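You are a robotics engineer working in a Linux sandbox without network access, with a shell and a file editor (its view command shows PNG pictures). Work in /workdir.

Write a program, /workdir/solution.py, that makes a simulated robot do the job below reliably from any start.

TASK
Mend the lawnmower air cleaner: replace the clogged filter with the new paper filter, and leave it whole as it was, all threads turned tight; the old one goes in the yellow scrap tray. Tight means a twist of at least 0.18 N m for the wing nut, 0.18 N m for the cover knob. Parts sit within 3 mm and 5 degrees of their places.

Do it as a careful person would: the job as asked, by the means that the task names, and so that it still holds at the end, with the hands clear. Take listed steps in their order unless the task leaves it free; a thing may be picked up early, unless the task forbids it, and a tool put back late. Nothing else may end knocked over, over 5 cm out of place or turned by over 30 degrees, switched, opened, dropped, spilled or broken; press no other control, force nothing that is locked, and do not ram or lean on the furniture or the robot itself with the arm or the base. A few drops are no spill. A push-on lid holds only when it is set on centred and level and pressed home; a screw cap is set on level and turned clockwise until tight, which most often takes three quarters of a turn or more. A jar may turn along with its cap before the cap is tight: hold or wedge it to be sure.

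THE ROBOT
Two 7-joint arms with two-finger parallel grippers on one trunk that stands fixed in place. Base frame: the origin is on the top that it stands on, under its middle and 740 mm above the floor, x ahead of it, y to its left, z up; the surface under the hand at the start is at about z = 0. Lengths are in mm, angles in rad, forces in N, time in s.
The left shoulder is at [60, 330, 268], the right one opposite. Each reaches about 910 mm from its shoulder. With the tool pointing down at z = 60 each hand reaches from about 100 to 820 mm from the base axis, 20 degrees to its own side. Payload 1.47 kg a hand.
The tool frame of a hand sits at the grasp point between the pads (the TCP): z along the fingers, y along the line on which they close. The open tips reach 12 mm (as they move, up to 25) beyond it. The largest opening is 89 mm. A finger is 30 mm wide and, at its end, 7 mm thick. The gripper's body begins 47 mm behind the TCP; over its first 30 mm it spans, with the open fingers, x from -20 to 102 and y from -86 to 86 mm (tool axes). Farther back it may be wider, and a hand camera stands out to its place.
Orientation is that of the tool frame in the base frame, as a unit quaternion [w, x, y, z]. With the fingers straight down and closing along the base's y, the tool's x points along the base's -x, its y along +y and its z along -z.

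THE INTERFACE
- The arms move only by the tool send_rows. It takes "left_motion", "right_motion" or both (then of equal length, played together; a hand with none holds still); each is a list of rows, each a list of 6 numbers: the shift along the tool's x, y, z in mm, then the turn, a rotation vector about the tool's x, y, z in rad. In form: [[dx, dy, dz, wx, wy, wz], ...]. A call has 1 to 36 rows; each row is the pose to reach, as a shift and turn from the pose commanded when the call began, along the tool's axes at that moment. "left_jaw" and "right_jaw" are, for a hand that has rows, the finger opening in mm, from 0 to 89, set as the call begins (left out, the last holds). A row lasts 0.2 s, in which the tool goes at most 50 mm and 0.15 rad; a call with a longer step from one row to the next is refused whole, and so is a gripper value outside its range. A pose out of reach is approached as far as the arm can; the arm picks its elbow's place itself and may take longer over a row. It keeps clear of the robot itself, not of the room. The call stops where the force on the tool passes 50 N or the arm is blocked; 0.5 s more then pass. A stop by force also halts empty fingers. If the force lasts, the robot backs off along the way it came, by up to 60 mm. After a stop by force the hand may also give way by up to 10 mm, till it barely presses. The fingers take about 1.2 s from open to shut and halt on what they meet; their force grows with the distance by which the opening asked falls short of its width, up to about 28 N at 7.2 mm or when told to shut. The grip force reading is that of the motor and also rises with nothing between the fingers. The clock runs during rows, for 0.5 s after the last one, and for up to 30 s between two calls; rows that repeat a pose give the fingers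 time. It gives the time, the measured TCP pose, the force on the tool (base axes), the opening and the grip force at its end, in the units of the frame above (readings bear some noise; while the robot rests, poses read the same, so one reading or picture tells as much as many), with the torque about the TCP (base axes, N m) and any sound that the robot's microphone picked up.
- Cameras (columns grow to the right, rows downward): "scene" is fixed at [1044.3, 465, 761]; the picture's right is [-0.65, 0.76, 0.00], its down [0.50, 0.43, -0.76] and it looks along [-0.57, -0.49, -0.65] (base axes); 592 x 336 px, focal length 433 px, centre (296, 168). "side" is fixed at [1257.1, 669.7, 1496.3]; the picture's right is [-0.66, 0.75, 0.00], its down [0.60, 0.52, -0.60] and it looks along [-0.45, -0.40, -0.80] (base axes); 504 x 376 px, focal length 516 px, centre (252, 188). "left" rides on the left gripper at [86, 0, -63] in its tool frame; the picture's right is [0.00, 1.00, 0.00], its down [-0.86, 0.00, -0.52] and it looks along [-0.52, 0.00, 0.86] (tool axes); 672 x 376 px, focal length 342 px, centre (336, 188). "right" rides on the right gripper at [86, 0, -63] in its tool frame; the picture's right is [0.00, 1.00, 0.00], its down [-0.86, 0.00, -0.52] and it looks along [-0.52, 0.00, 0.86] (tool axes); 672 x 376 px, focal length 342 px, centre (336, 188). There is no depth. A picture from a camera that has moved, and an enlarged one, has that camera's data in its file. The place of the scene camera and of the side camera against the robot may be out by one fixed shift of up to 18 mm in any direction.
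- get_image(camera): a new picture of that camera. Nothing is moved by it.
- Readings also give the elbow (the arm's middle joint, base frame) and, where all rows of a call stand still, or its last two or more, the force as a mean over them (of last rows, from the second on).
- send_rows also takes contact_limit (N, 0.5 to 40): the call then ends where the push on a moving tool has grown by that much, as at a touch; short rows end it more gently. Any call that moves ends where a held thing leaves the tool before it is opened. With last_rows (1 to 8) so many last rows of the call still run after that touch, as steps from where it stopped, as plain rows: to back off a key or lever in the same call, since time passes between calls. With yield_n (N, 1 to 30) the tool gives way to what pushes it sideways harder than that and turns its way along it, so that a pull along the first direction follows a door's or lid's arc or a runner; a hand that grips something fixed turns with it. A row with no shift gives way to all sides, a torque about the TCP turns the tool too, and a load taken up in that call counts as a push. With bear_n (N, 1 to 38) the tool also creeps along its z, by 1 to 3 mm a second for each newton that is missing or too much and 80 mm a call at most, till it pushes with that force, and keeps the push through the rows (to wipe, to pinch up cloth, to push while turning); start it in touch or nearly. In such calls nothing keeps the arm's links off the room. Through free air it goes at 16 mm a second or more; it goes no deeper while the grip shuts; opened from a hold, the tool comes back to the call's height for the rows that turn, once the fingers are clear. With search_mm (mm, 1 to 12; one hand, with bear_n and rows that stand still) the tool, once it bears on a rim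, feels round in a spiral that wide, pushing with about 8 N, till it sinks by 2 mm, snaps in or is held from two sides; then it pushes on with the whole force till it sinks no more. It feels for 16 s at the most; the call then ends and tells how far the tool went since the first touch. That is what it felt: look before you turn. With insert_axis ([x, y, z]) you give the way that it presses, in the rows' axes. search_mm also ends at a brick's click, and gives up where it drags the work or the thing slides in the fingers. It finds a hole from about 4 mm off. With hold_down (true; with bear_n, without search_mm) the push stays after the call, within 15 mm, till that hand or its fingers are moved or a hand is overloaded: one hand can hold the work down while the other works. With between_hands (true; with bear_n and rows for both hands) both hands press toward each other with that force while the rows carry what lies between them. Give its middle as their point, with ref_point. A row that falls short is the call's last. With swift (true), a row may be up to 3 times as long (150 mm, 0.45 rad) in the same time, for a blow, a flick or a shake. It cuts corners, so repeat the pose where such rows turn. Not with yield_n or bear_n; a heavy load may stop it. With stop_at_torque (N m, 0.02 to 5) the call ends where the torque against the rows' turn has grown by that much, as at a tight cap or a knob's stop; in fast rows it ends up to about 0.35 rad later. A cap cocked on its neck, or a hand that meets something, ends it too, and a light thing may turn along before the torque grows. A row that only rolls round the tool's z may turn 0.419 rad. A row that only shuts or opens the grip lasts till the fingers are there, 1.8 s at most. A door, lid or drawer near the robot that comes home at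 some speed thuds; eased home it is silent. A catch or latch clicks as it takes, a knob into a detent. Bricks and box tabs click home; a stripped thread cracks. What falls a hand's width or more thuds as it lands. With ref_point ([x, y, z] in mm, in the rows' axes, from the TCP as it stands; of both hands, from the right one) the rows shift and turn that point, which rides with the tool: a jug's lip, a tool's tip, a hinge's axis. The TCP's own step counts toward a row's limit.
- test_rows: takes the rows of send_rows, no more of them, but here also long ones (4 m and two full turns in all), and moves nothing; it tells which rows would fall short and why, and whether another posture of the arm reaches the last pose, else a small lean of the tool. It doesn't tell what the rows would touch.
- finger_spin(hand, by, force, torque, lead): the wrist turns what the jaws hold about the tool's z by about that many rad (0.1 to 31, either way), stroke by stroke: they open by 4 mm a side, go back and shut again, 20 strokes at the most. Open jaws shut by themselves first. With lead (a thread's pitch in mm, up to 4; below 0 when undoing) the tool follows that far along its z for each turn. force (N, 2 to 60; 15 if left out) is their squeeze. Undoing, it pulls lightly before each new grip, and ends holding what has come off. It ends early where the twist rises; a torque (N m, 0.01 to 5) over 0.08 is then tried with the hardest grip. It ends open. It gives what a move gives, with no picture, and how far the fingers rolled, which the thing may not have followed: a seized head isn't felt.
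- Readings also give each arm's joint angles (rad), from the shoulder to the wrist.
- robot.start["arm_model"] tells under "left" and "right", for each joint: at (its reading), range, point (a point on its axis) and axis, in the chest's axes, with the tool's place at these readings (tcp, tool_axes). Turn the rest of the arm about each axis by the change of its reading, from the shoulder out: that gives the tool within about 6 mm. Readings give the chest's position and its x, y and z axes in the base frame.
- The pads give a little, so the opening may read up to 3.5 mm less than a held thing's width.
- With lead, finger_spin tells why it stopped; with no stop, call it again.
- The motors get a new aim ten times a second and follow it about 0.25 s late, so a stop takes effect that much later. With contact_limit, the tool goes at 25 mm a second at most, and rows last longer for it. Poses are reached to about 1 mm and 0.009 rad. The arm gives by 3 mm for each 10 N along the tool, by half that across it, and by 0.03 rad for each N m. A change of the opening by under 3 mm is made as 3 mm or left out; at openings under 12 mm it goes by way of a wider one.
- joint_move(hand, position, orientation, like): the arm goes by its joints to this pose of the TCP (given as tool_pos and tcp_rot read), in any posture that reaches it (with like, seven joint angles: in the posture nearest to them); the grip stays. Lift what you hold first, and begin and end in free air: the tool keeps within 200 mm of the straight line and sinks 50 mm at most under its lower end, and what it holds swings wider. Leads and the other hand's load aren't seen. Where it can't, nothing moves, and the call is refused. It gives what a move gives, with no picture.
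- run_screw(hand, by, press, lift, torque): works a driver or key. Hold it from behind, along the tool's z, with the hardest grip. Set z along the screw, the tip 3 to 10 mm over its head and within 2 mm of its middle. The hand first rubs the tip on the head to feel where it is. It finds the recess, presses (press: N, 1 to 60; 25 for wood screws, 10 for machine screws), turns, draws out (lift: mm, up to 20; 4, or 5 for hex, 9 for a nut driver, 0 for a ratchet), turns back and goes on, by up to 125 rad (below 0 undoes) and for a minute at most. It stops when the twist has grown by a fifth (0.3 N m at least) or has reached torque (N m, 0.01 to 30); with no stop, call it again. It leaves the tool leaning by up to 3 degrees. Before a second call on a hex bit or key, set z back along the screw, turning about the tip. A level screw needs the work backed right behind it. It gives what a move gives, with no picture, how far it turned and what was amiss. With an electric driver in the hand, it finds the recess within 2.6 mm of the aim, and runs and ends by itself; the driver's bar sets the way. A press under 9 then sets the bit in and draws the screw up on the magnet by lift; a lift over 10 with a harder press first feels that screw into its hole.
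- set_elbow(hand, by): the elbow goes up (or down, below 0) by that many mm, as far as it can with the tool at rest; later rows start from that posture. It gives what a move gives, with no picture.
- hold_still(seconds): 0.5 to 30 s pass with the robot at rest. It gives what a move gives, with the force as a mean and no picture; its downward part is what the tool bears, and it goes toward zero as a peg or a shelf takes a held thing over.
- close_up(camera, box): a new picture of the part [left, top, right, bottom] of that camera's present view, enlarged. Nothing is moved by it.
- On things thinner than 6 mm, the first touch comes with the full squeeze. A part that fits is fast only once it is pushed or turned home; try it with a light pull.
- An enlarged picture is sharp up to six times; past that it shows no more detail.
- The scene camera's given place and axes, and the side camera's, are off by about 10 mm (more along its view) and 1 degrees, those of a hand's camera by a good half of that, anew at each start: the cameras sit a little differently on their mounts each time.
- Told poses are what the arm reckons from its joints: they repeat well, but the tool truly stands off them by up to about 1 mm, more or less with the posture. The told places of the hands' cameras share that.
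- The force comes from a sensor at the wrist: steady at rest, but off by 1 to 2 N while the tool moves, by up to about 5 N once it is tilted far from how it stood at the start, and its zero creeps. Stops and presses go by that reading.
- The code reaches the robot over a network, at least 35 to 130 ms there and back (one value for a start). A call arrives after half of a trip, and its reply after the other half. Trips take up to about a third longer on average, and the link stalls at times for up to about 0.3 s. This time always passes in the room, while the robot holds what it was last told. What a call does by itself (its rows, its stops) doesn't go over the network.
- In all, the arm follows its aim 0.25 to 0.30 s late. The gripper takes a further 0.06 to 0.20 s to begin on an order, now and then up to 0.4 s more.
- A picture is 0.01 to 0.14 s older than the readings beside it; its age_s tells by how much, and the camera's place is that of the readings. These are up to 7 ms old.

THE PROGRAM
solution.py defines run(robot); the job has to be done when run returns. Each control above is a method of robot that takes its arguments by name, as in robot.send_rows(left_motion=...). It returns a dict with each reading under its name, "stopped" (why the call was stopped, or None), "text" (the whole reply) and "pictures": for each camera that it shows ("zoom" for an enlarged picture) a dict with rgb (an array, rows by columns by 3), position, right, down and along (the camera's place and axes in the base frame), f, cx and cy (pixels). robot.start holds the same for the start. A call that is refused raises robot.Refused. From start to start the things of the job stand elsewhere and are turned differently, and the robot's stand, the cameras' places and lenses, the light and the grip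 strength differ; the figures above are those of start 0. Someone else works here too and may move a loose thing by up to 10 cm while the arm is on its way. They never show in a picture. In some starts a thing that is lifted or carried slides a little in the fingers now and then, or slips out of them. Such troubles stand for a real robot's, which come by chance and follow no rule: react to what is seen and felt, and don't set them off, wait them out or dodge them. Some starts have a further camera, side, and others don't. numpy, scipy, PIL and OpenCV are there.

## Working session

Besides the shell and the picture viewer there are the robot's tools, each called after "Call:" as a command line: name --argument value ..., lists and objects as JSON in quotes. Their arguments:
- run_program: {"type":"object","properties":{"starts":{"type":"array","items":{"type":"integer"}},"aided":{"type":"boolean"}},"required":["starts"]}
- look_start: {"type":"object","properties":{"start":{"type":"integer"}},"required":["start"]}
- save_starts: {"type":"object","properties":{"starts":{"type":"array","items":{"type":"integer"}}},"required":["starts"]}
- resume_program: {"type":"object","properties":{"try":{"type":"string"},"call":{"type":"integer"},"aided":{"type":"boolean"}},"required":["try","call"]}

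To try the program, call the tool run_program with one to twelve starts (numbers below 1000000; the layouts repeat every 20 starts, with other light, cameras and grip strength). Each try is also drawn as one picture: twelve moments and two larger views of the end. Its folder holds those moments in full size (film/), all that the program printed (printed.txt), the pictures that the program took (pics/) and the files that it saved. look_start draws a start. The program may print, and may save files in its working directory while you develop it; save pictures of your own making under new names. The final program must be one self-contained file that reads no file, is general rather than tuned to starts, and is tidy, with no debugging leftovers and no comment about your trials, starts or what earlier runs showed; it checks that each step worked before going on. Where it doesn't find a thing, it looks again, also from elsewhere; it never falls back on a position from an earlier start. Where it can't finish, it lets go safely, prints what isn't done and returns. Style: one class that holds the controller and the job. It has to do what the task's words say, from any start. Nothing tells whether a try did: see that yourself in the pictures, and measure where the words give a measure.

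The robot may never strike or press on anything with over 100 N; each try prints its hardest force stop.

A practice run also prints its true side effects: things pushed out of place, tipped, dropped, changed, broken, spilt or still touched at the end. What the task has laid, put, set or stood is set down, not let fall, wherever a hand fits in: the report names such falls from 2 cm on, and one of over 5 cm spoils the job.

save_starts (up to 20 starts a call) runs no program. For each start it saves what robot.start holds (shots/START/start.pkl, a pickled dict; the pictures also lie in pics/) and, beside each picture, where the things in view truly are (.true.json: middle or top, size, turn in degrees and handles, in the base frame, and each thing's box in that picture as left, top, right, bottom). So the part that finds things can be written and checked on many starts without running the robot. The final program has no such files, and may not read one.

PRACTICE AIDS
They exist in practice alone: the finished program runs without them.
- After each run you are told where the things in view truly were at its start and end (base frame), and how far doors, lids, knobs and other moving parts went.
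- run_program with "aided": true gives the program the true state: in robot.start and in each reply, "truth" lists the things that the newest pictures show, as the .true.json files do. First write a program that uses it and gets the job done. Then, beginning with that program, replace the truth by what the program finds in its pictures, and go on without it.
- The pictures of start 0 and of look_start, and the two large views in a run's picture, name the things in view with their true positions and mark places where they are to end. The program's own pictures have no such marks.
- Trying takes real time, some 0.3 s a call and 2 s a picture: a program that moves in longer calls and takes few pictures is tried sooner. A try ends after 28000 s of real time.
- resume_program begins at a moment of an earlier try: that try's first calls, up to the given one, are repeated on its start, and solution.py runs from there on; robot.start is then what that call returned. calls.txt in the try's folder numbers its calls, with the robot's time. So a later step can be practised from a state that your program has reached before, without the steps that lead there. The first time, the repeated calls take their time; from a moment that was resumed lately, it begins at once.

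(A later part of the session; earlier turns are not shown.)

```bash
cd /workdir && sed -n 330,720p job2.py
```

```text
    def slide(self, target, limit):
        """Go straight to target, gently; returns whether something was touched on the way."""
        p, R = self.aim[self.hand]
        n = max(1, int(np.ceil(np.linalg.norm(target - p) / 5)))
        stop = self.play([(p + (target - p) * i / n, R) for i in range(1, n + 1)], contact_limit=limit)
        if stop and "as was asked" not in stop:
            raise RuntimeError(stop)
        if stop:
            way = (target - p) / np.linalg.norm(target - p)
            self.aim[self.hand] = p + way * (way @ (self.tool(self.hand)[0] - p)), R
        return bool(stop)

    def twist(self, z, roll, step=0.38):
        """Poses that roll the hand on the stud's axis while it goes to height z."""
        p, R = self.aim[self.hand]
        first, stud = self.roll(self.hand, p, R), self.places["carburettor"]
        n = max(1, int(np.ceil(abs(roll - first) / step)))
        return [(at(stud, p[2] + (z - p[2]) * i / n), self.axes(self.hand, at(stud, z), first + (roll - first) * i / n))
                for i in range(1, n + 1)]

    def jaws(self, opening):
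        self.play([self.aim[self.hand]], opening)
        return self.state[self.hand + "_gripper_width"]

    def stow(self):
        """Put the hand in use out of the other one's way."""
        hand = self.hand
        side = np.sign(self.shoulder[hand][1])
        spots = [at(self.shoulder[hand] + r * turn(side * a)[:, 0], 400) for r in (340, 470) for a in np.arange(0, 1.45, 0.2)]
        poses = [(p, self.axes(hand, p, roll)) for p in spots for roll in np.linspace(-2, 2, 9) if abs(p[1]) < 680]
        P, R = map(np.array, zip(*poses))
        cost = self.strain(hand, P, R, 89) + np.maximum(0, 130 - self.wall_gap(P)) / 10
        self.hop(*poses[np.argmin(cost - np.linalg.norm(P[:, :2] - self.places["carburettor"][:2], axis=1) / 200)], 89)
        if self.wall_gap(self.shoulder[hand]) > 330:
            self.order("set_elbow", hand=hand, by=150)

    def use(self, hand):
        if hand != self.hand:
            self.stow()
            self.hand = hand

    # ---- Seeing

    def view(self, picture, hand):
        """A picture with its camera, maps from -1 to 1 of each colour, and what of the robot is in the way."""
        rgb = cv2.GaussianBlur(picture["rgb"].astype(np.float32), (0, 0), 0.9)
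        r, g, b = np.log(rgb + 4).transpose(2, 0, 1)
        rg, gb, light = r - g, g - b, (r + g + b) / 3
        brown = (rg > 0.1) & (gb > 0.1) & (abs(rg - gb) < 0.35) & (light > 3)
        tint, level = (np.median((r - b)[brown]), np.median(light[brown])) if brown.any() else (0.55, 4.3)
        warm = (r - b) / tint
        around = cv2.medianBlur(np.clip(warm[::8, ::8] * 100, 45, 130).astype(np.uint8), 15) / 100
        maps = dict(red=(rg - gb - 0.3) / 0.15, yellow=(gb - rg - 0.6) / 0.25, green=(0.22 * tint - rg) / 0.12,
                    grey=(0.62 - warm / cv2.resize(around, rgb.shape[1::-1])) / 0.3,
                    black=(-1.9 - np.log(np.maximum(warm * np.exp(light - level), 0.02))) / 0.8,
                    white=np.minimum((0.6 - abs(warm)) / 0.2, (light - level - 0.1) / 0.25))
        maps["wood"] = -np.maximum.reduce([(0.55 - warm) / 0.2, maps["yellow"], maps["red"], maps["green"]])
        p, R = self.tool(hand)
        gap = self.state[hand + "_gripper_width"] / 2
        own = [p + np.vstack([block((-13, 13), (s * (gap - 2), s * (gap + 11)), [28 - 13 * (gap / 44.5) ** 3]),
                              block((-20, 20), (s * (gap - 2), s * (gap + 30)), [-35])]) @ R.T for s in (-1, 1)]
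        for arm in HANDS:
            joints = [at(self.shoulder[arm], 0), self.shoulder[arm], np.array(self.state[arm + "_elbow"])]
            own += [np.vstack([lathe((45, -30), (r, 0), (45, 30))[::2] + q for q in np.linspace(a, b, 6)])
                    for r, a, b in zip((65, 85), joints, joints[1:])]
        return dict(hand=hand, rgb=rgb, position=np.array(picture["position"], float), f=picture["f"], own=own + MAST,
                    centre=np.array([picture["cx"], picture["cy"]]) - 0.5,
                    axes=np.array([picture[k] for k in ("right", "down", "along")], float),
                    maps={colour: np.clip(m, -1, 1).astype(np.float32) for colour, m in maps.items()})

    def look(self):
        return self.view(self.order("get_image", camera=self.hand)["pictures"][self.hand], self.hand)

    def project(self, view, points, mount=None):
        """Pixels and depths of points."""
        mount = self.mount[view["hand"]] if mount is None else mount
        q = ((points - view["position"]) @ view["axes"].T - mount[:3]) @ cv2.Rodrigues(mount[3:])[0]
        return view["centre"] + view["f"] * q[..., :2] / np.maximum(q[..., 2:], 1), q[..., 2]

    def paint(self, canvas, pixels, value):
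        if len(pixels) > 2:
            hull = cv2.convexHull(np.round(np.clip(pixels, -8000, 8000) * 16).astype(np.int32))
            cv2.fillConvexPoly(canvas, hull, value, shift=4)

    def masked(self, view, *but):
        """The view with the robot and all known things masked out, but for the things named."""
        hidden = list(view["own"])
        for name, pose in self.places.items():
            if name == "carburettor" and name not in but:
                hidden += [lathe((44, 10), (44, 78)) + at(pose, 0), lathe((6, 78), (6, STUD_TOP)) + at(pose, 0)]
                hidden += [points for part in self.stack for points in self.solids(part, pose + (0, 0, 0, 0, PARTS[part]["seat"]))]
            elif name not in (*but, "tray", *self.fallen):
                hidden += self.solids(name, pose)
        if self.held and view["hand"] == self.hand:
            (p, R), (foot, tilt), part = self.tool(self.hand), self.grip, PARTS[self.held]
            hull = lathe((part["radius"] + 3, -6), (part["radius"] + 3, part["height"]))
            hidden.append(p + (foot + hull @ (DOWN @ turn(0, tilt))) @ R.T)
        seen = np.ones(view["rgb"].shape[:2], np.uint8)
        for points in hidden:
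            pixels, depth = self.project(view, points)
            self.paint(seen, pixels[depth > 20], 0)
        return dict(view, seen=seen, maps={colour: m * seen for colour, m in view["maps"].items()})

    def frame(self, name, pose):
        """The foot and the axes of a thing that rests at this pose."""
        R, points = turn(pose[2], pose[3]), CORNERS[name]
        return at(pose[:2] - R[:2, 2] * points[:, 2].max() / 2, pose[4] - (points @ R[2]).min()), R

    def solids(self, name, pose):
        foot, R = self.frame(name, pose)
        return [foot + points @ R.T for _, points in SHAPES[name][1]]

    def pieces(self, name, pose):
        """(colour, amount of it, points) for each piece of a thing and of what shows with it on the stud."""
        group = {name: pose[4]}
        if name == "carburettor":
            shown = self.stack[self.stack.index("cover"):] if "cover" in self.stack else self.stack[:1]
            group.update({part: PARTS[part]["seat"] for part in shown}, stud=78)
        elif pose[4] > 60:
            group.update(stud=78)
        return [(SHAPES[part][0], value, points) for part, floor in group.items()
                for (value, _), points in zip(SHAPES[part][1], self.solids(part, [*pose[:4], floor]))]

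    def likeness(self, view, colour, pieces):
        """How well a colour fills the pieces' outline and ends at it, from -1 to 1."""
        shown = []
        for own, value, points in sorted(pieces, key=lambda piece: -np.linalg.norm(piece[2].mean(axis=0) - view["position"])):
            pixels, depth = self.project(view, points)
            shown.append((value * (own == colour), pixels[depth > 20]))
        corners = np.concatenate([pixels for value, pixels in shown if value])
        if len(corners) < 3:
            return 0.0
        size = np.array(view["seen"].shape[::-1])
        low, high = np.maximum(corners.min(axis=0), -size / 2), np.minimum(corners.max(axis=0), 1.5 * size)
        if (np.minimum(high, size) <= np.maximum(low, 0)).any():
            return 0.0
        zoom = 72 / (high - low).max()
        origin = (low + high) / 2 - 47.5 / zoom
        mask = np.zeros((192, 192), np.uint8)
        for value, pixels in shown:
            self.paint(mask, (pixels - origin) * 2 * zoom + 0.5, int(255 * value))
        mask = cv2.resize(mask, (96, 96), interpolation=cv2.INTER_AREA) / np.float32(255)
        blur = cv2.GaussianBlur(mask, (0, 0), 3.5)
        patch = cv2.warpAffine(view["maps"][colour], zoom * np.column_stack([np.eye(2), -origin]), (96, 96))
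        inner, outer = mask * (1.04 - blur), (1 - mask) * blur
        return float((inner * patch).sum() / (inner.sum() + 1) - (outer * patch).sum() / (outer.sum() + 1)) / 2

    def round(self, name, pose):
        return name in PARTS and name != "nut" and abs(np.sin(pose[3])) < 0.1

    def match(self, views, name, seeds, tries):
        """The (likeness, pose) pairs reached from the most promising seeds, best first."""
        colours = [SHAPES[name][0]] + ["red"] * (name == "carburettor" and bool(self.stack))

        def cost(pose):
            pieces = self.pieces(name, pose)
            return -sum(self.likeness(view, colour, pieces) for view in views for colour in colours) / len(colours)

        results = []
        for seed in sorted(seeds, key=cost)[:tries]:
            n = 2 if self.round(name, seed) else 3
            steps = np.diag([SIZES[name] / 14, SIZES[name] / 14, 0.15, 0, 0])[:n]
            best = minimize(lambda x: cost(seed + x @ steps), np.zeros(n), method="Nelder-Mead",
                            options=dict(initial_simplex=np.eye(n + 1, n, -1), xatol=0.03, fatol=1, maxfev=120))
            results.append((-best.fun, seed + best.x @ steps))
        return sorted(results, key=lambda result: -result[0])

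    def edges(self, view, name, pose, reach):
        """Points of the visible outlines, their normals in the picture, the best edge near each and its strength."""
        seen = cv2.erode(view["seen"], np.ones((7, 7)), borderValue=0)
        marks = []
        for _, _, points in sorted(self.pieces(name, pose), key=lambda piece: np.linalg.norm(piece[2].mean(axis=0) - view["position"])):
            pixels = np.clip(self.project(view, points)[0], -2000, 2000)
            ring = cv2.convexHull(pixels.astype(np.float32), returnPoints=False)[:, 0]
            ring = np.append(ring, ring[0])
            sides = np.diff(pixels[ring], axis=0)
            run = np.append(0, np.cumsum(np.linalg.norm(sides, axis=1) + 1e-6))
            t = np.arange(0.5, run[-1], np.clip(run[-1] / 60, 2, 8))
            spots = np.column_stack([np.interp(t, run, c) for c in points[ring].T])
            normals = (sides / np.diff(run)[:, None])[np.searchsorted(run, t) - 1] @ [[0, 1], [-1, 0]]
            on = self.project(view, spots)[0]
            u, v = np.clip(np.round(on), 0, np.array(seen.shape[::-1]) - 1).astype(int).T
            marks.append(np.hstack([spots, normals, on])[seen[v, u] > 0])
            self.paint(seen, pixels, 0)
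        spots, normals, on = np.split(np.concatenate(marks), [3, 5], axis=1)
        if not len(spots):
            return spots, normals, on, np.zeros(0)
        offsets = np.arange(-reach - 1, reach + 1.1, 0.25)
        lines = cv2.remap(view["rgb"], (on[:, None] + offsets[:, None] * normals[:, None]).astype(np.float32), None, cv2.INTER_CUBIC)
        step = np.linalg.norm(lines[:, 6:] - lines[:, :-6], axis=2)
        contrast = step / (step + 0.12 * np.linalg.norm(lines.mean(axis=1), axis=1)[:, None] + 4)
        crest = (step[:, 1:-1] >= step[:, 2:]) & (step[:, 1:-1] >= step[:, :-2])
        strength = crest * contrast[:, 1:-1] ** 2 * np.exp(-(offsets[4:-4] / reach) ** 2)
        return spots, normals, on + offsets[4:-4][strength.argmax(axis=1), None] * normals, strength.max(axis=1)

    def refine(self, views, name, pose, slack=10.0, calibrate=False):
        """Fit outlines to the pictures' edges, and the camera's mount too if asked: (how well, pose)."""
        hand = views[0]["hand"]
        scale = np.array([slack, slack, 1e-3 if self.round(name, pose) else 0.5, 5, 5, 12, 0.008, 0.008, 0.008])[:9 if calibrate else 3]
        for reach in (9, 9, 7, 5, 4, 3, 2, 2) if calibrate else (5, 3, 2):
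            marks = []
            for view in views:
                own = pose
                if reach > 5:
                    own = self.match([view], name, [pose + [*shift, 0, 0] for shift in block((-8, 0, 8), (-8, 0, 8), [0])], 1)[0][1]
                spots, *rest = self.edges(view, name, own, reach)
                marks.append((view, (spots - at(own, 0)) @ turn(own[2] - pose[2]), *rest))

            def misses(x):
                R, shift, mount = turn(x[2]), at(pose[:2] + x[:2], 0), x[3:] if calibrate else None
                return np.concatenate([((self.project(view, spots @ R.T + shift, mount)[0] - pixels) * normals).sum(axis=1)
                                       for view, spots, normals, pixels, _ in marks])

            weights = np.concatenate([mark[-1] for mark in marks])
            x = np.append(np.zeros(3), self.mount[hand])[:len(scale)]
            for spread in (reach, reach / 2, reach / 3):
                miss = misses(x)
                slopes = np.column_stack([(misses(x + 0.01 * step) - miss) * 100 for step in np.diag(scale)])
                pull = slopes.T * weights / (1 + (miss / spread) ** 2) ** 2
                x = x - scale * np.linalg.solve(pull @ slopes + 3 * np.eye(len(x)), pull @ miss + 3 * x / scale)
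            quality = (weights / (1 + misses(x) ** 2)).sum() / (len(weights) + 10)
            pose = pose + [*x[:3], 0, 0]
            if calibrate:
                self.mount[hand] = x[3:]
        return quality, pose

    def pinpoint(self, view, name, pose):
        starts = [pose + [x, y, a, 0, 0] for x, y in ((0, 0), (2.5, 0), (-2.5, 0), (0, 2.5), (0, -2.5))
                  for a in ((-0.3, 0, 0.3) if name == "nut" else [0])]
        return max((self.refine([view], name, start) for start in starts), key=lambda result: result[0])

    def from_above(self, view, colour, z, grid):
        pixels, depth = self.project(view, np.concatenate([grid, 0 * grid[..., :1] + z], axis=-1))
        pixels[depth < 20] = -9
        return cv2.remap(view["maps"][colour], pixels.astype(np.float32), None, cv2.INTER_LINEAR)

    def blobs(self, views, name):
        """Places on the bench that show a patch of the thing's colour and size."""
        cell = max(2.5, SIZES[name] / 16)
        grid = np.stack(np.meshgrid(np.arange(-150, 1000, cell), np.arange(-800, 800, cell), indexing="ij"), axis=-1)
        z = 10 if name == "carburettor" else 0.65 * CORNERS[name][:, 2].max()
        found = sum(np.maximum(0, self.from_above(view, SHAPES[name][0], z, grid)) for view in views)
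        spread = SIZES[name] / 4 / cell
        patches = cv2.GaussianBlur(found, (0, 0), spread) - cv2.GaussianBlur(found, (0, 0), 2.5 * spread)
        peaks = (patches == cv2.dilate(patches, np.ones((9, 9)))) & (patches > 0.01)
        if name != "leaflet":
            peaks &= self.wall_gap(grid) > -10
        return grid[peaks][np.argsort(-patches[peaks])]

    def seeds(self, name, spot):
        """Poses to try for a thing near a spot."""
        floor = 0.0
        for below, half, height in (("carburettor", (95, 70), 9.6), ("tray", (70, 50), 4)):
            if name in PARTS and below in self.places:
                pose = self.places[below]
                floor += height * (abs((spot - pose[:2]) @ turn(pose[2])[:2, :2]) < half).all()
        tips = [0]
        if name in self.fallen:
            tips += [PI / 2] if "filter" in name else [PI / 2, PI]
        seeds = []
        for tip in tips:
            pose = np.array([*spot, 0, tip, floor])
            headings = [0] if self.round(name, pose) else np.arange(12 if tip == PI / 2 or name == "leaflet" else 6) * PI / 6
            shifts = [(0, 0), (1, 0), (-1, 0), (0, 1), (0, -1)] * np.array(SIZES[name] / 5)
            seeds.append([pose + [*shift, heading, 0, 0] for shift in shifts for heading in headings])
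        if name == "leaflet":
            return [[pose for pose in seeds[0] if turn(pose[2])[:2, 1] @ (pose[:2] - (200, 0)) > 0]]
        return seeds

    def detect(self, view, name, avoid=()):
        """The pose of a thing in a view, or None: first where it was last seen, then anywhere."""
        view = self.masked(view, name)
        last = self.places.get(name)
        spots = [spot for spot in self.blobs([view], name) if all(np.linalg.norm(spot - wrong) > 25 for wrong in avoid)]
        if last is not None and name not in self.fallen:
            shifts = block((-0.1, 0, 0.1), (-0.1, 0, 0.1), [0]) * SIZES[name]
            headings = np.arange(6) * PI / 6 if name == "nut" else [0]
            rounds = [[[last + [x, y, a, 0, 0] for x, y, _ in shifts for a in headings]]]
        else:
            rounds = []
        rounds.append([seeds for spot in spots[:8] for seeds in self.seeds(name, spot)])
        for groups in rounds:
            matches = sorted((found for seeds in groups for found in self.match([view], name, seeds, 2)), key=lambda found: -found[0])
            results = [(likeness, *self.pinpoint(view, name, pose)) for likeness, pose in matches[:4]]
            self.note(name, results)
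            results = [(likeness + 2 * edges, pose) for likeness, edges, pose in results if self.convincing(name, likeness, edges)]
            if results:
                return max(results, key=lambda result: result[0])[1]
        return None

    def note(self, *what):
        pass

    def convincing(self, name, likeness, edges):
        return likeness > (0.1 if name == "nut" else 0.2) and edges > (0.08 if name == "tray" else 0.17)

    def height_on_stud(self, view, name, slack):
        """(how well, pose) for the likeliest of the heights at which a part can be on the stud."""
        view, stud = self.masked(view, name, "carburettor"), self.places["carburettor"]
        headings = np.arange(12) * PI / 12 if name == "nut" else [0]
        heights = (0, 4, 8) if "pitch" in PARTS[name] else (0, 6, 13, 42)
        return max((self.refine([view], name, np.array([*stud[:2], heading, 0, PARTS[name]["seat"] + height]), slack)
                    for heading in headings for height in heights), key=lambda result: result[0])

    def vantages(self, near, hands):
        """(hand, position, orientation) for looking over the bench, beginning above a place."""
        found = []
        for hand in hands:
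            out = near[:2] - self.shoulder[hand][:2]
            spots = [self.shoulder[hand][:2] + out * np.clip(1, 300 / np.linalg.norm(out), 560 / np.linalg.norm(out))]
            spots += [self.shoulder[hand][:2] + r * turn(a)[:2, 0] for r in (330, 560) for a in (-0.9, 0, 0.9)]
            for k, spot in enumerate(sorted(spots, key=lambda spot: np.linalg.norm(spot - near[:2]))):
                for roll in (1.6, -1.6) if k else (1.6, 0, -1.6):
                    p = at(spot, 320)
                    R = self.axes(hand, p, roll)
                    if self.strain(hand, p[None], R[None], 89)[0] < 3 and self.wall_gap(p) > 130 and abs(p[1]) < 650:
                        found.append((hand, p, R))
        return found

    def find(self, name, avoid=()):
        """Look for a thing from one place after another."""
        last = self.places.get(name, np.array([350.0, 0]))
        for hand, p, R in self.vantages(last, [self.hand] + [HANDS[self.hand == "left"]] * (not self.held)):
            self.use(hand)
            self.hop(p, R, None if self.held else 89)
            pose = self.detect(self.look(), name, avoid)
            if pose is not None:
                self.places[name] = pose
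                return
        raise RuntimeError(f"the {name} is nowhere to be seen")

    def view_carburettor(self, roll=0.0):
        """Look at the carburettor from close by, past whatever is held, and note where its stud is."""
        hand = self.hand
        for trial in range(5):
            last = self.places["carburettor"]
            p = at(last, STUD_TOP + 25 + (self.grip[0][2] if self.held else 35))
            R = self.axes(hand, p, roll if trial % 2 == 0 else 1.0 - np.sign(roll))
            aside = min((-1, 1), key=lambda s: abs(self.radius(hand, p + s * R[:, 1]) - 400))
            self.use(hand)
            self.hop(p - 15 * R[:, 0] + (aside * (PARTS[self.held]["radius"] + 35) * R[:, 1] if self.held else 0), R)
            view = self.look()
            pose = self.detect(view, "carburettor")
            if pose is None:
                if trial % 2:
                    self.find("carburettor")
                continue
            moved = np.linalg.norm((pose - last)[:2])
            self.places["carburettor"] = pose if moved > 1.2 else np.append(0.7 * last[:2] + 0.3 * pose[:2], pose[2:])
            if moved < 15:
                return view
        raise RuntimeError("the carburettor could not be located")

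    def survey(self):
        """Find the things, choose the hand that works on the stud, and calibrate the hands' cameras."""
        views = [self.view(self.robot.start["pictures"][hand], hand) for hand in HANDS]
        for x, y, roll in ((270, 250, 1.9), (420, 200, 0.8), (250, 200, -0.8)):
            for self.hand, side in zip(HANDS, (1, -1)):
                p = np.array([x, side * y, 430.0])
                self.travel([p], self.axes(self.hand, p, -side * roll), 89)
            views += [self.view(self.order("get_image", camera=hand)["pictures"][hand], hand) for hand in HANDS]
            if self.place_all(views):
                break
        for name in ("carburettor", "tray", "new filter"):
            if name not in self.places:
                raise RuntimeError(f"the {name} is nowhere to be seen")

        def awkwardness(hand):
            stud, part, tray = (self.tilt_for(hand, p) for p in (at(self.places["carburettor"], 290), at(self.places["new filter"], 100),
                                                                 self.tray_spot(hand) + 160 * UP))
            return (1000 * (stud != 0) + 300 * (part != 0) + (300 if tray is None else 200 * tray)
                    + 0.3 * abs(self.radius(hand, self.places["carburettor"]) - 420))

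        self.main = min(HANDS, key=awkwardness)
        self.hand = other = HANDS[self.main == "left"]
        self.use(self.main)
        close = self.calibrate()
        self.refine([self.masked(view, "carburettor") for view in views if view["hand"] == other],
                    "carburettor", self.places["carburettor"], 0.001, calibrate=True)
        self.place_all(views, ("leaflet", "tray", "new filter"))
        self.wood = sum(self.from_above(self.masked(view), "wood", 0, BENCH) for view in views + close)

    def place_all(self, views, names=("leaflet", "carburettor", "tray", "new filter")):
        """Place things roughly from several wide views; returns whether all were seen."""
        for name in names:
            masked = [self.masked(view, name) for view in views]
            seeds = [seed for spot in self.blobs(masked, name)[:6] for seed in self.seeds(name, spot)[0]]
            matches = self.match(masked, name, seeds, 5)
            self.note(name, [(m[0], 0, m[1]) for m in matches[:1]])
            if matches and matches[0][0] > (0.25 if name in PARTS else 0.4):
```

```bash
cd /workdir && sed -n 720,1090p job2.py; cat dbg1.py; cat ds.py
```

```text
            if matches and matches[0][0] > (0.25 if name in PARTS else 0.4):
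                self.places[name] = matches[0][1]
        return all(name in self.places for name in names)

    def calibrate(self):
        """View the carburettor from four sides and solve for its stud and the camera's mount together."""
        for _ in range(3):
            views = []
            for roll, z, back, aside in ((1.8, 240, 0, 0), (0.6, 235, 10, 45), (-0.6, 295, 10, -70), (-1.8, 235, 0, -30)):
                p = at(self.places["carburettor"], z)
                R = self.axes(self.hand, p, roll)
                self.hop(p - back * R[:, 0] + aside * R[:, 1], R)
                views.append(self.look())
            masked = [self.masked(view, "carburettor") for view in views]
            _, pose = self.refine(masked, "carburettor", self.places["carburettor"], calibrate=True)
            checks = [self.refine([view], "carburettor", pose) for view in masked]
            self.note("calibration", [(0, *check) for check in checks])
            if all(edges > 0.15 and np.linalg.norm((own - pose)[:2]) < 1.5 for edges, own in checks):
                self.places["carburettor"] = pose
                return views
            self.mount[self.hand] = np.zeros(6)
            self.place_all(views[-1:], ["carburettor"])
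        raise RuntimeError("the camera could not be calibrated")

    # ---- Handling

    def pinch_height(self, name, tilt):
        """Where along its axis a part is pinched by a tool tilted so far against that axis."""
        if abs(tilt) > 2.2:
            return min(12, PARTS[name]["height"] / 2)
        if "filter" in name:
            return PARTS[name]["low"] + PINCH
        return PARTS[name]["low"] + PINCH * np.cos(tilt) + 15 * abs(np.sin(tilt))

    def grasps(self, hand, name, pose, wanted):
        """(cost, position, orientation, tilt against the part's axis, opening) of ways to grip it, best first."""
        part, found = PARTS[name], []
        ends = [pose, pose + (0, 0, PI, 0, 0)] if "filter" in name and pose[3] else [pose]
        for foot, frame in (self.frame(name, end) for end in ends):
            for tilt in {wanted, *(s * t for s in (-1, 1) for t in (0, 0.3, 0.6, 0.8, 1.0, 1.2, PI / 2, 1.9, 2.6, PI))}:
                pinch = foot + frame[:, 2] * self.pinch_height(name, tilt)
                for spin in (np.arange(4) * PI / 2 if name == "nut" else np.arange(24) * PI / 12):
                    R = frame @ turn(spin) @ DOWN @ turn(0, tilt)
                    if R[2, 2] > -0.5 or (name == "nut" and not pose[3] and abs(np.sin(spin)) < 0.5):
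                        continue
                    p = pinch - PINCH * R[:, 2]
                    p = p + R[:, 2] * max(0, pose[4] + 2 - (p + 24 * R[:, 2])[2] + 14 * abs(R[2, 0])) / R[2, 2]
                    found.append((p, R, tilt))
        P, R, tilts = map(np.array, zip(*found))
        opening = 89 if name == "cover" and pose[3] > 2.2 else part["opening"]
        cost = self.strain(hand, P, R, opening, name) + 4 * (tilts != wanted)
        cost += 6 * np.clip(np.maximum(tilts - 1.2, -0.6 - tilts), 0, 0.6) + 50 * (name == "cover") * (abs(tilts) > 2.2) * (pose[3] < 2.2)
        if name in self.released:
            cost -= 0.3 * (np.einsum("nij,ij->n", R, self.released[name]) > 2.98)
        return [(cost[i], P[i], R[i], tilts[i], opening) for i in np.argsort(cost)]

    def first_in_reach(self, options, back):
        for option in options[:12]:
            if option[0] < 60 and self.reaches(option[1], option[2], back):
                return option
            self.missed.append(option[1:3])
        raise RuntimeError("no way of reaching in was found")

    def shut(self, name, foot, tilt=0.0, upright=True):
        width, part = self.jaws(0), PARTS[name]
        if not (abs(width - part["width"]) < 3 if upright else 3 < width < 2 * part["radius"] + 4):
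            raise RuntimeError(f"the grip missed the {name}")
        p, R = self.tool(self.hand)
        self.held, self.grip, self.width = name, (R.T @ (foot - p) * (1, 0, 1), tilt), width

    def pick(self, name, wanted=0.0):
        """Pick up a part that is not screwed on, looking once more just before the hand goes in."""
        hand, avoid, doubts = self.hand, [], []
        for _ in range(8):
            if name in self.stack:
                self.view_carburettor()
                pose = np.array([*self.places["carburettor"][:3], 0, PARTS[name]["seat"]])
            else:
                pose = self.places[name]
            back = 75 if name in self.fallen else 45
            _, p, R, tilt, opening = self.first_in_reach(self.grasps(hand, name, pose, wanted), back)
            self.hop(p - back * R[:, 2], R, opening)
            now = pose if name in self.stack else self.locate(name)
            if now is None:
                self.missed.append((p, R))
                avoid += [doubt for doubt in doubts if np.linalg.norm(doubt - pose[:2]) < 25]
                doubts.append(pose[:2])
                self.find(name, avoid)
                if self.hand != hand:
                    return
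                continue
            self.released[name] = R
            period = PI if name == "nut" and not now[3] or "filter" in name else 2 * PI
            turned = 0 if self.round(name, now) else abs(wrap((now - pose)[2] * 2 * PI / period)) * period / (2 * PI)
            if np.linalg.norm((now - pose)[[0, 1, 4]]) < 4 and turned < 0.12 and now[3] == pose[3]:
                break
        else:
            raise RuntimeError(f"the {name} did not stay in one place")
        p = p + at(now - pose, 0)
        self.travel([p - back * R[:, 2]])
        self.missed.append((p, R))
        if self.slide(p, 6):
            raise RuntimeError(f"the fingers touched something on the way to the {name}")
        self.shut(name, p + R @ (PINCH * UP) - R @ turn(0, -tilt) @ DOWN @ UP * self.pinch_height(name, tilt) if pose[3]
                  else self.frame(name, now)[0], tilt, name not in self.fallen)
        self.lift(now[4] > 60)

    def locate(self, name):
        """Look for a loose part from where the hand is, and note its pose."""
        view, pose = self.look(), None
        if name in self.fallen and np.linalg.norm((self.places[name] - self.places["carburettor"])[:2]) < 45:
            edges, pose = self.height_on_stud(view, name, 3)
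            pose = pose if edges > 0.22 else None
        pose = self.detect(view, name) if pose is None else pose
        if pose is not None:
            self.places[name] = pose
        return pose

    def lift(self, off_stud):
        """Draw the gripped part up: gently until it is known to be free, and straight until it is off the stud."""
        name, p = self.held, self.aim[self.hand][0]
        if self.slide(p + 10 * UP, 8):
            raise RuntimeError(f"the {name} is stuck")
        self.stack = [part for part in self.stack if part != name]
        self.places.pop(name, None)
        self.missed = []
        if off_stud:
            self.travel([at(p, max(p[2] + 10, STUD_TOP + 16 + np.linalg.norm(self.grip[0])))], step=13)

    def set_down(self, spots):
        """Stand the held part on the best of these (cost, place) pairs; lay it there if the grip allows no better."""
        name, part, (foot, tilt) = self.held, PARTS[self.held], self.grip
        hull = foot + lathe((part["radius"], 0), (part["radius"], part["height"])) @ (DOWN @ turn(0, tilt))
        found = []
        for extra, spot in spots:
            for lean in {np.clip(tilt, -0.9, 1.3), *(np.arange(-0.8, 1.3, 0.2) if abs(tilt) > 0.5 else [])}:
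                tip = abs(tilt - lean)
                rocks = min(tip, abs(tip - PI / 2))
                for heading in np.arange(24) * PI / 12 if rocks < 0.4 else []:
                    R = turn(heading) @ DOWN @ turn(0, lean)
                    points = hull @ R.T
                    found.append((spot - at(points.mean(axis=0), points[:, 2].min()), R, extra + 8 * rocks + 10 * (tip > 0.4), spot))
        P, R, extra, places = map(np.array, zip(*found))
        opening = min(89, max(part["opening"], self.width + 14))
        cost = self.strain(self.hand, P, R, opening, name) + extra
        options = [(cost[i], P[i], R[i], places[i]) for i in np.argsort(cost)]
        _, p, R, spot = self.first_in_reach(options, 20) if tilt else options[0]
        self.hop(p + 20 * UP, R)
        if not self.slide(p - 12 * UP, 3) or self.aim[self.hand][0][2] > p[2] + 12:
            self.wood[np.linalg.norm(BENCH - spot[:2], axis=2) < 30] = -1
            raise RuntimeError(f"the {name} found no footing")
        self.jaws(opening)
        self.held, self.released[name] = None, R
        self.places[name] = np.array([*spot[:2], np.arctan2(R[1, 1], R[0, 1]), 0, spot[2]])
        self.fallen.discard(name)
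        if abs(tilt) > 0.65:
            self.fallen.add(name)
        self.travel([self.aim[self.hand][0] - 75 * R[:, 2]], step=25)
        pose = self.locate(name)
        if pose is not None and not pose[3]:
            self.fallen.discard(name)

    def unscrew(self, name):
        """Turn a threaded part off stroke by stroke, trying after each whether it lifts."""
        part, hand = PARTS[name], self.hand
        view = self.view_carburettor()
        stud, start, end = self.places["carburettor"], 2.3, -2.3
        if name == "nut":
            edges, pose = self.height_on_stud(view, name, 1)
            self.note("nut on stud", [(0, edges, pose)])
            if edges < 0.17:
                raise RuntimeError("the nut's wings could not be made out")
            start, end = wrap(2 * (self.azimuth(hand, stud) - pose[2] - PI / 2 - 0.8)) / 2 + 0.8, -PI / 2
        reach = part["low"] + 2 * PINCH
        z = part["seat"] + reach
        self.travel([at(stud, STUD_TOP + 40)], self.axes(hand, at(stud, z), start), part["opening"])
        unloaded = self.state[hand + "_wrist_force"][2]
        if self.slide(at(stud, z), 6):
            raise RuntimeError(f"the fingers touched something on the way to the {name}")
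        for stroke in range(30):
            self.shut(name, at(stud, z - reach))
            z += part["pitch"] * (start - end) / (2 * PI)
            poses = self.twist(z, end, 0.38 if stroke else 0.2)
            stop = self.play(poses + [(poses[-1][0] + 2 * UP, poses[-1][1])] * 3)
            if stop:
                raise RuntimeError(stop)
            if self.state[hand + "_mean force"][2] - unloaded > -1.8 and not self.slide(at(stud, z + 9), 5):
                return self.lift(True)
            start, self.held = -end, None
            self.play([(at(stud, z), self.aim[hand][1])] * 3 + self.twist(z, start), part["opening"])
        raise RuntimeError(f"the {name} does not come off its thread")

    def put_on_stud(self, roll):
        """Lower the held part over the stud, feeling for the hole if it stops early."""
        name, part, hand = self.held, PARTS[self.held], self.hand
        self.view_carburettor(roll)
        if abs(self.state[hand + "_gripper_width"] - part["width"]) > 3:
            raise RuntimeError(f"the {name} has shifted in the fingers")
        R = self.axes(hand, at(self.places["carburettor"], 0), roll)
        seated = at(self.places["carburettor"], part["seat"] + part["rest"]) - R @ self.grip[0]
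        above = at(seated, STUD_TOP + 9 + self.grip[0][2])
        self.travel([at(above, self.aim[hand][0][2]), above], R)
        for _ in range(3):
            self.slide(seated - 7 * UP, 4)
            if self.aim[hand][0][2] < seated[2] + 2.5:
                break
            self.play([self.aim[hand]] * 2, bear_n=6, search_mm=5)
            self.aim[hand] = self.tool(hand)
            if self.aim[hand][0][2] < seated[2] + 6.5:
                break
        self.note("rests", self.aim[hand][0] - seated)
        if not -4 < self.aim[hand][0][2] - seated[2] < 6.5:
            raise RuntimeError(f"the {name} did not go down onto its seat")
        self.stack.append(name)

    def screw(self):
        """Start the held part on its thread, run it down stroke by stroke and tighten it."""
        part, hand = PARTS[self.held], self.hand
        winged = self.held == "nut"
        end, home = PI / 2 if winged else 2.2, part["seat"] + part["low"] + 2 * PINCH
        unloaded = self.state[hand + "_ft_torque"][2]
        self.play(self.twist(self.aim[hand][0][2], end, 0.3), bear_n=4)
        if not self.slide(self.aim[hand][0] + 5 * UP, 5):
            raise RuntimeError(f"the {self.stack.pop()} did not catch its thread")
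        z = home + 5.5 * part["pitch"]
        for _ in range(30):
            roll = self.roll(hand, *self.aim[hand])
            start = roll - PI * np.floor((roll + 2.4) / PI) if winged else -end
            self.play([self.aim[hand]] * 3 + self.twist(z, start), part["opening"])
            if abs(self.jaws(0) - part["width"]) > 3:
                raise RuntimeError(f"the grip missed the {self.held}")
            z = max(z - part["pitch"] * (end - start) / (2 * PI), home)
            if self.play(self.twist(z, end, 0.3), stop_at_torque=0.13):
                for _ in range(20):
                    roll = self.roll(hand, *self.aim[hand])
                    if roll > 2.6:
                        break
                    self.play(self.twist(z, roll + 0.05))
                    if self.state[hand + "_ft_torque"][2] - unloaded > TIGHT:
                        return self.note("tight", self.state[hand + "_ft_torque"][2])
        raise RuntimeError(f"the {self.held} does not get tight")

    def recover(self):
        """After a mishap: set down what is still held, or else let go and back away."""
        name, hand = self.held, self.hand
        if name and name not in self.stack and self.jaws(0) > 3:
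            p = self.aim[hand][0]
            self.width = self.state[hand + "_gripper_width"]
            if np.linalg.norm((p - at(self.places["carburettor"], 0))[:2]) < 30:
                self.lift(True)
            return self.set_down(self.free_spots(name, {hand, self.main}))
        self.held = None
        self.jaws(min(89, self.state[hand + "_gripper_width"] + 16))
        p, R = self.aim[hand]
        if name and name not in self.stack:
            self.places[name] = np.array([*p[:2], 0, 0, 0])
            self.fallen.add(name)
            self.released.pop(name, None)
            self.order("hold_still", seconds=4)
        if p[2] < 240:
            self.slide(p - 60 * R[:, 2], 10)
        if name and name not in self.stack and self.locate(name) is None:
            self.find(name)

    # ---- The job

    def fetch(self, name, hand, tilt=0.0):
        """Get a part upright into this hand with this tilt, by way of the bench and the other hand if need be."""
        for _ in range(6):
            if name in self.stack:
                self.use(self.main)
            else:
                self.use(min(HANDS, key=lambda h: self.grasps(h, name, self.places[name], tilt)[0][0] + 6 * (h != hand) + (h != self.hand)))
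            if name in self.stack and "pitch" in PARTS[name]:
                self.unscrew(name)
            else:
                self.pick(name, tilt if self.hand == hand else 0.0)
            if self.held:
                if self.hand == hand and self.grip[1] == tilt and name not in self.fallen:
                    return
                self.set_down(self.free_spots(name, {hand, self.hand}))
        raise RuntimeError(f"the {name} could not be taken properly")

    def remove(self, name):
        if name in self.stack or name in self.fallen:
            self.fetch(name, self.main)
            self.set_down(self.free_spots(name, [self.main]))

    def tray_spot(self, hand):
        """The tray's middle, or a little beyond it if that is too near the hand's own shoulder."""
        tray = self.places["tray"][:2]
        out = tray - self.shoulder[hand][:2]
        return at(tray + out * np.clip(208 / np.linalg.norm(out) - 1, 0, 0.14), 4)

    def scrap(self, name):
        tilts = {hand: self.tilt_for(hand, self.tray_spot(hand) + 160 * UP) for hand in (self.main, HANDS[self.main == "left"])}
        hand = next((hand for hand in tilts if tilts[hand] is not None), None)
        if hand is None:
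            raise RuntimeError("the tray is out of reach")
        self.fetch(name, hand, tilts[hand])
        p = self.tray_spot(hand) + 140 * UP
        self.hop(p, self.axes(hand, p, 0.0, turn(self.azimuth(hand, p), -tilts[hand]) @ -UP))
        tray = self.detect(self.look(), "tray")
        if tray is None:
            self.find("tray")
        else:
            self.places["tray"] = tray
        self.set_down([(0, self.tray_spot(hand))])
        tray, pose = self.places["tray"], self.places[name]
        if (abs((pose - tray)[:2] @ turn(tray[2])[:2, :2]) > (50, 30)).any():
            raise RuntimeError(f"the {name} is not in the tray")

    def fit(self, name):
        part = PARTS[name]
        if name in self.stack:
            self.remove(name)
        self.fetch(name, self.main)
        self.put_on_stud(-2.2 if "pitch" in part else 0.0)
        if "pitch" in part:
            self.screw()
        self.jaws(part["opening"])
        self.held = None
        self.travel([at(self.aim[self.hand][0], STUD_TOP + 60)])
        edges, pose = self.height_on_stud(self.view_carburettor(self.roll(self.hand, *self.aim[self.hand]).clip(-2, 2)), name, 0.7)
        self.note("seat", [(0, edges, pose)])
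        if edges < 0.12 or pose[4] > part["seat"]:
            raise RuntimeError(f"the {name} is not seen on its seat")

    def attempt(self, step, *arguments):
        for trial in range(6):
            try:
                if trial:
                    self.recover()
                return step(*arguments)
            except (RuntimeError, self.robot.Refused) as error:
                trouble = str(error)
                print(f"Trouble: {trouble}.")
        raise RuntimeError(trouble)

    def run(self):
        steps = [("find the things", self.survey)]
        steps += [(f"take off the {name}", self.remove, name) for name in ("knob", "cover", "nut")]
        steps += [("put the old filter in the tray", self.scrap, "old filter")]
        steps += [(f"fit the {name}", self.fit, name) for name in ("new filter", "nut", "cover", "knob")]
        try:
            while steps:
                self.attempt(*steps[0][1:])
                steps.pop(0)
            print("The new filter is fitted, both threads are tight and the old filter is in the tray.")
        except RuntimeError:
            print("Not done: " + ", ".join(step[0] for step in steps) + ".")
        try:
            if self.held:
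                self.recover()
            if "carburettor" in self.places:
                self.stow()
        except (RuntimeError, self.robot.Refused) as error:
            print(f"The hand could not be put away: {error}.")


def run(robot):
    Job(robot).run()

import pickle, traceback
NAMES={'knob':'cover knob','cover':'air filter cover','nut':'wing nut','old filter':'clogged filter','new filter':'paper filter','carb':'mower carburettor','tray':'yellow scrap tray','leaflet':'leaflet'}
class Spy:
    def __init__(s,robot):
        s.r=robot; s.start=robot.start; s.Refused=robot.Refused; s.truth={}; s.n=0; s.f=open('trace.txt','w'); s.job=None; s.pics=[]; s.last={}
        s.note(robot.start)
        for k,p in robot.start['pictures'].items(): s.keep('start '+k,p)
    def keep(s,tag,p):
        q=dict(p); q['rgb']=cv2.imencode('.png',p['rgb'])[1]; j=s.job
        s.pics.append(dict(tag=tag,n=s.n,pic=q,truth=dict(s.truth),held=j and j.held,hand=j and j.hand,state={k:v for k,v in (j.state if j else s.start).items() if k not in ('pictures','truth','text')}))
    def note(s,r):
        s.now={}
        for t in r.get('truth') or []:
            for k,v in NAMES.items():
                if t['name']==v and ('centre' in t or k not in s.now):
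                    s.now[k]=s.truth[k]=t
    def __getattr__(s,name):
        def f(**k):
            s.n+=1
            r=getattr(s.r,name)(**k); s.note(r); j=s.job; h=j.hand
            fr=[x.name for x in traceback.extract_stack()[:-1] if x.name not in ('play','run','<module>','_run_module_as_main','_run_code','attempt')][-4:]
            if name in ('get_image','close_up'):
                for c,p in r['pictures'].items(): s.keep('/'.join(fr),p)
            if h+'_tool_pos' in r:
                p=np.array(r[h+'_tool_pos']); w,x,y,z=r[h+'_tcp_rot']; R=Rotation.from_quat([x,y,z,w]).as_matrix()
                inh=''
                if j.held in s.now:
                    t=s.now[j.held]; inh=f" in-hand {np.round(R.T@(np.array(t['centre'])-p),0)} tilt {t['tilt']} yaw {t['yaw']}"
                    q=np.append(R.T@(np.array(t['centre'])-p),t['tilt']); old=s.last.get('inhand')
                    if old and old[0]==j.held and name=='send_rows' and j.held not in j.stack and abs(q-old[1]).max()>2.2: print('   SLID',j.held,np.round(old[1]),np.round(q),'w',r[h+'_gripper_width'],'call',s.n,r['time'],'/'.join(fr))
                    s.last['inhand']=(j.held,q)
                elif not j.held: s.last['inhand']=None
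                print(s.n,r.get('time'),name,'/'.join(fr),p,'q7',r[h+'_joint angles'][6],'F',r[h+'_wrist_force'],'Tz',r[h+'_ft_torque'][2],'w',r[h+'_gripper_width'],'g',r[h+'_finger_force'],j.held,inh,(r['stopped'] or '')[:150],[l for l in r['text'].split('\n') if not l.startswith(('time','left_','right_','chest','left j','right j','stopped'))] or '',file=s.f,flush=True)
            for k_,t in s.now.items():
                c=np.array(t.get('centre',t.get('top')))
                if k_ in s.last and k_!=j.held and np.linalg.norm((c-s.last[k_])[:2])>4 and k_!=getattr(s,'was',None): print('   MOVED',k_,s.last[k_],'->',c,t.get('tilt'),'call',s.n,'/'.join(fr)); print('   MOVED',k_,s.last[k_],c,file=s.f)
                s.last[k_]=c
            s.was=j.held
            return r
        return f
class Aided(Job):
    def log(s,*a): print(s.robot.n,s.held,*a)
    def t(s,k):
        t=s.robot.truth[k]; c=np.array(t.get('centre',t.get('top')),float); return c,np.radians(t['yaw']),t
    def tag(s,t): s.robot.pics[-1]['tag']=t
    def survey(s,pics):
        s.stud=s.t('carb')[0][:2]+(-.3,-.3); c,y,_=s.t('tray'); s.tray=at(c,y)
        if 'leaflet' not in s.robot.truth: s.picture('scene'); s.picture('side')
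        c,y,_=s.t('leaflet'); s.leaflet=at(c,y); s.places['new filter']=at(s.t('new filter')[0],0)
        s.pl=[t for t in s.state['truth']+s.robot.start['truth'] if t['name']=='pliers']
    def bare(s,g):
        d=np.full(len(g),999.)
        for t in s.pl: d=np.linalg.norm(g-t['centre'][:2],axis=1)-80
        return d
    def zoom(s,P,half):
        c=s.last_pic; d=np.array(P)-c['position']; z=d@c['along']
        u=c['cx']+c['f']*(d@c['right'])/z; v=c['cy']+c['f']*(d@c['down'])/z; r=c['f']*half/z
        s.robot.close_up(camera=s.hand,box=[int(max(0,u-r*1.78)),int(max(0,v-r)),int(min(672,u+r*1.78)),int(min(376,v+r))])
    def locate(s,name,foot):
        s.last_pic=s.picture(); s.tag('locate '+name); c,y,t=s.t(name)
        if name=='nut': s.zoom(foot+7*UP,35); s.tag('zoom nut')
        return at(c,t['foot_top_z'][0]),y
    def find(s,name):
        s.robot.hold_still(seconds=2); s.picture(); s.tag('find '+name); s.picture('scene'); s.tag('find scene '+name)
        c,y,t=s.t(name); print('   LANDED',name,t['centre'],'tilt',t['tilt'],t['foot_top_z'],'seen',name in s.robot.now,'hand',s.aim[s.hand][0].round(),'stud',s.stud)
        if t['tilt']>8 and not (name.endswith('filter') and t['tilt']>172):
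            s.hop(at(c,c[2]+130),0.0); s.picture(); s.tag('tipped '+name); raise RuntimeError('tipped')
        if np.linalg.norm(c[:2]-s.stud)<6: s.stack.append(name); del s.places[name]
        else: s.places[name]=at(c,t['foot_top_z'][0])
    def locate_stud(s,stage):
        s.last_pic=s.picture(); s.tag('stud '+stage); s.stud=s.t('carb')[0][:2]+(-.3,-.3)
        if stage=='nut': s.zoom(at(s.stud,137),35); s.tag('zoom stud nut'); return s.t('nut')[1] if 'nut' in s.robot.truth else s.t('carb')[1]
    def locate_tray(s):
        s.picture(); s.tag('tray'); c,y,_=s.t('tray'); s.tray=at(c,y)
def run(robot):
    spy=Spy(robot); job=Aided(spy); spy.job=job
    try: job.run(); print('DONE')
    except Exception as e:
        print('FAIL',spy.n,repr(e)[:200],[x.name for x in traceback.extract_tb(e.__traceback__)])
        robot.hold_still(seconds=2)
        for c in (job.hand,'scene','side'):
            try: job.picture(c); job.tag('fail '+c)
            except Exception: pass
    pickle.dump(spy.pics,open('pics.pkl','wb'))
import pickle,glob,numpy as np,cv2,sys
def load(run):
    d=pickle.load(open(sorted(glob.glob(f'runs/{run}/pics.pkl'))[-1],'rb'))
    for e in d: e['pic']['rgb']=cv2.imdecode(e['pic']['rgb'],1)
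    return d
def sheet(ims,cols=4,w=448,out='v.png',tags=None):
    h=int(w*376/672); rows=(len(ims)+cols-1)//cols
    m=np.zeros((rows*h,cols*w,3),'u1')
    for i,im in enumerate(ims):
        t=cv2.resize(np.ascontiguousarray(im),(w,h),interpolation=cv2.INTER_AREA)
        if tags: cv2.putText(t,tags[i],(3,14),0,0.45,(0,255,255),1,cv2.LINE_AA)
        m[(i//cols)*h:(i//cols+1)*h,(i%cols)*w:(i%cols+1)*w]=t
    cv2.imwrite(out,m[...,::-1])
if __name__=='__main__':
    d=load(sys.argv[1]); pats=sys.argv[4:]
    d=[e for e in d if not pats or any(p in e['tag'] for p in pats)]
    sheet([e['pic']['rgb'] for e in d],int(sys.argv[2]),int(sys.argv[3]),tags=[f"{e['n']} {e['tag'][-24:]}" for e in d])
```

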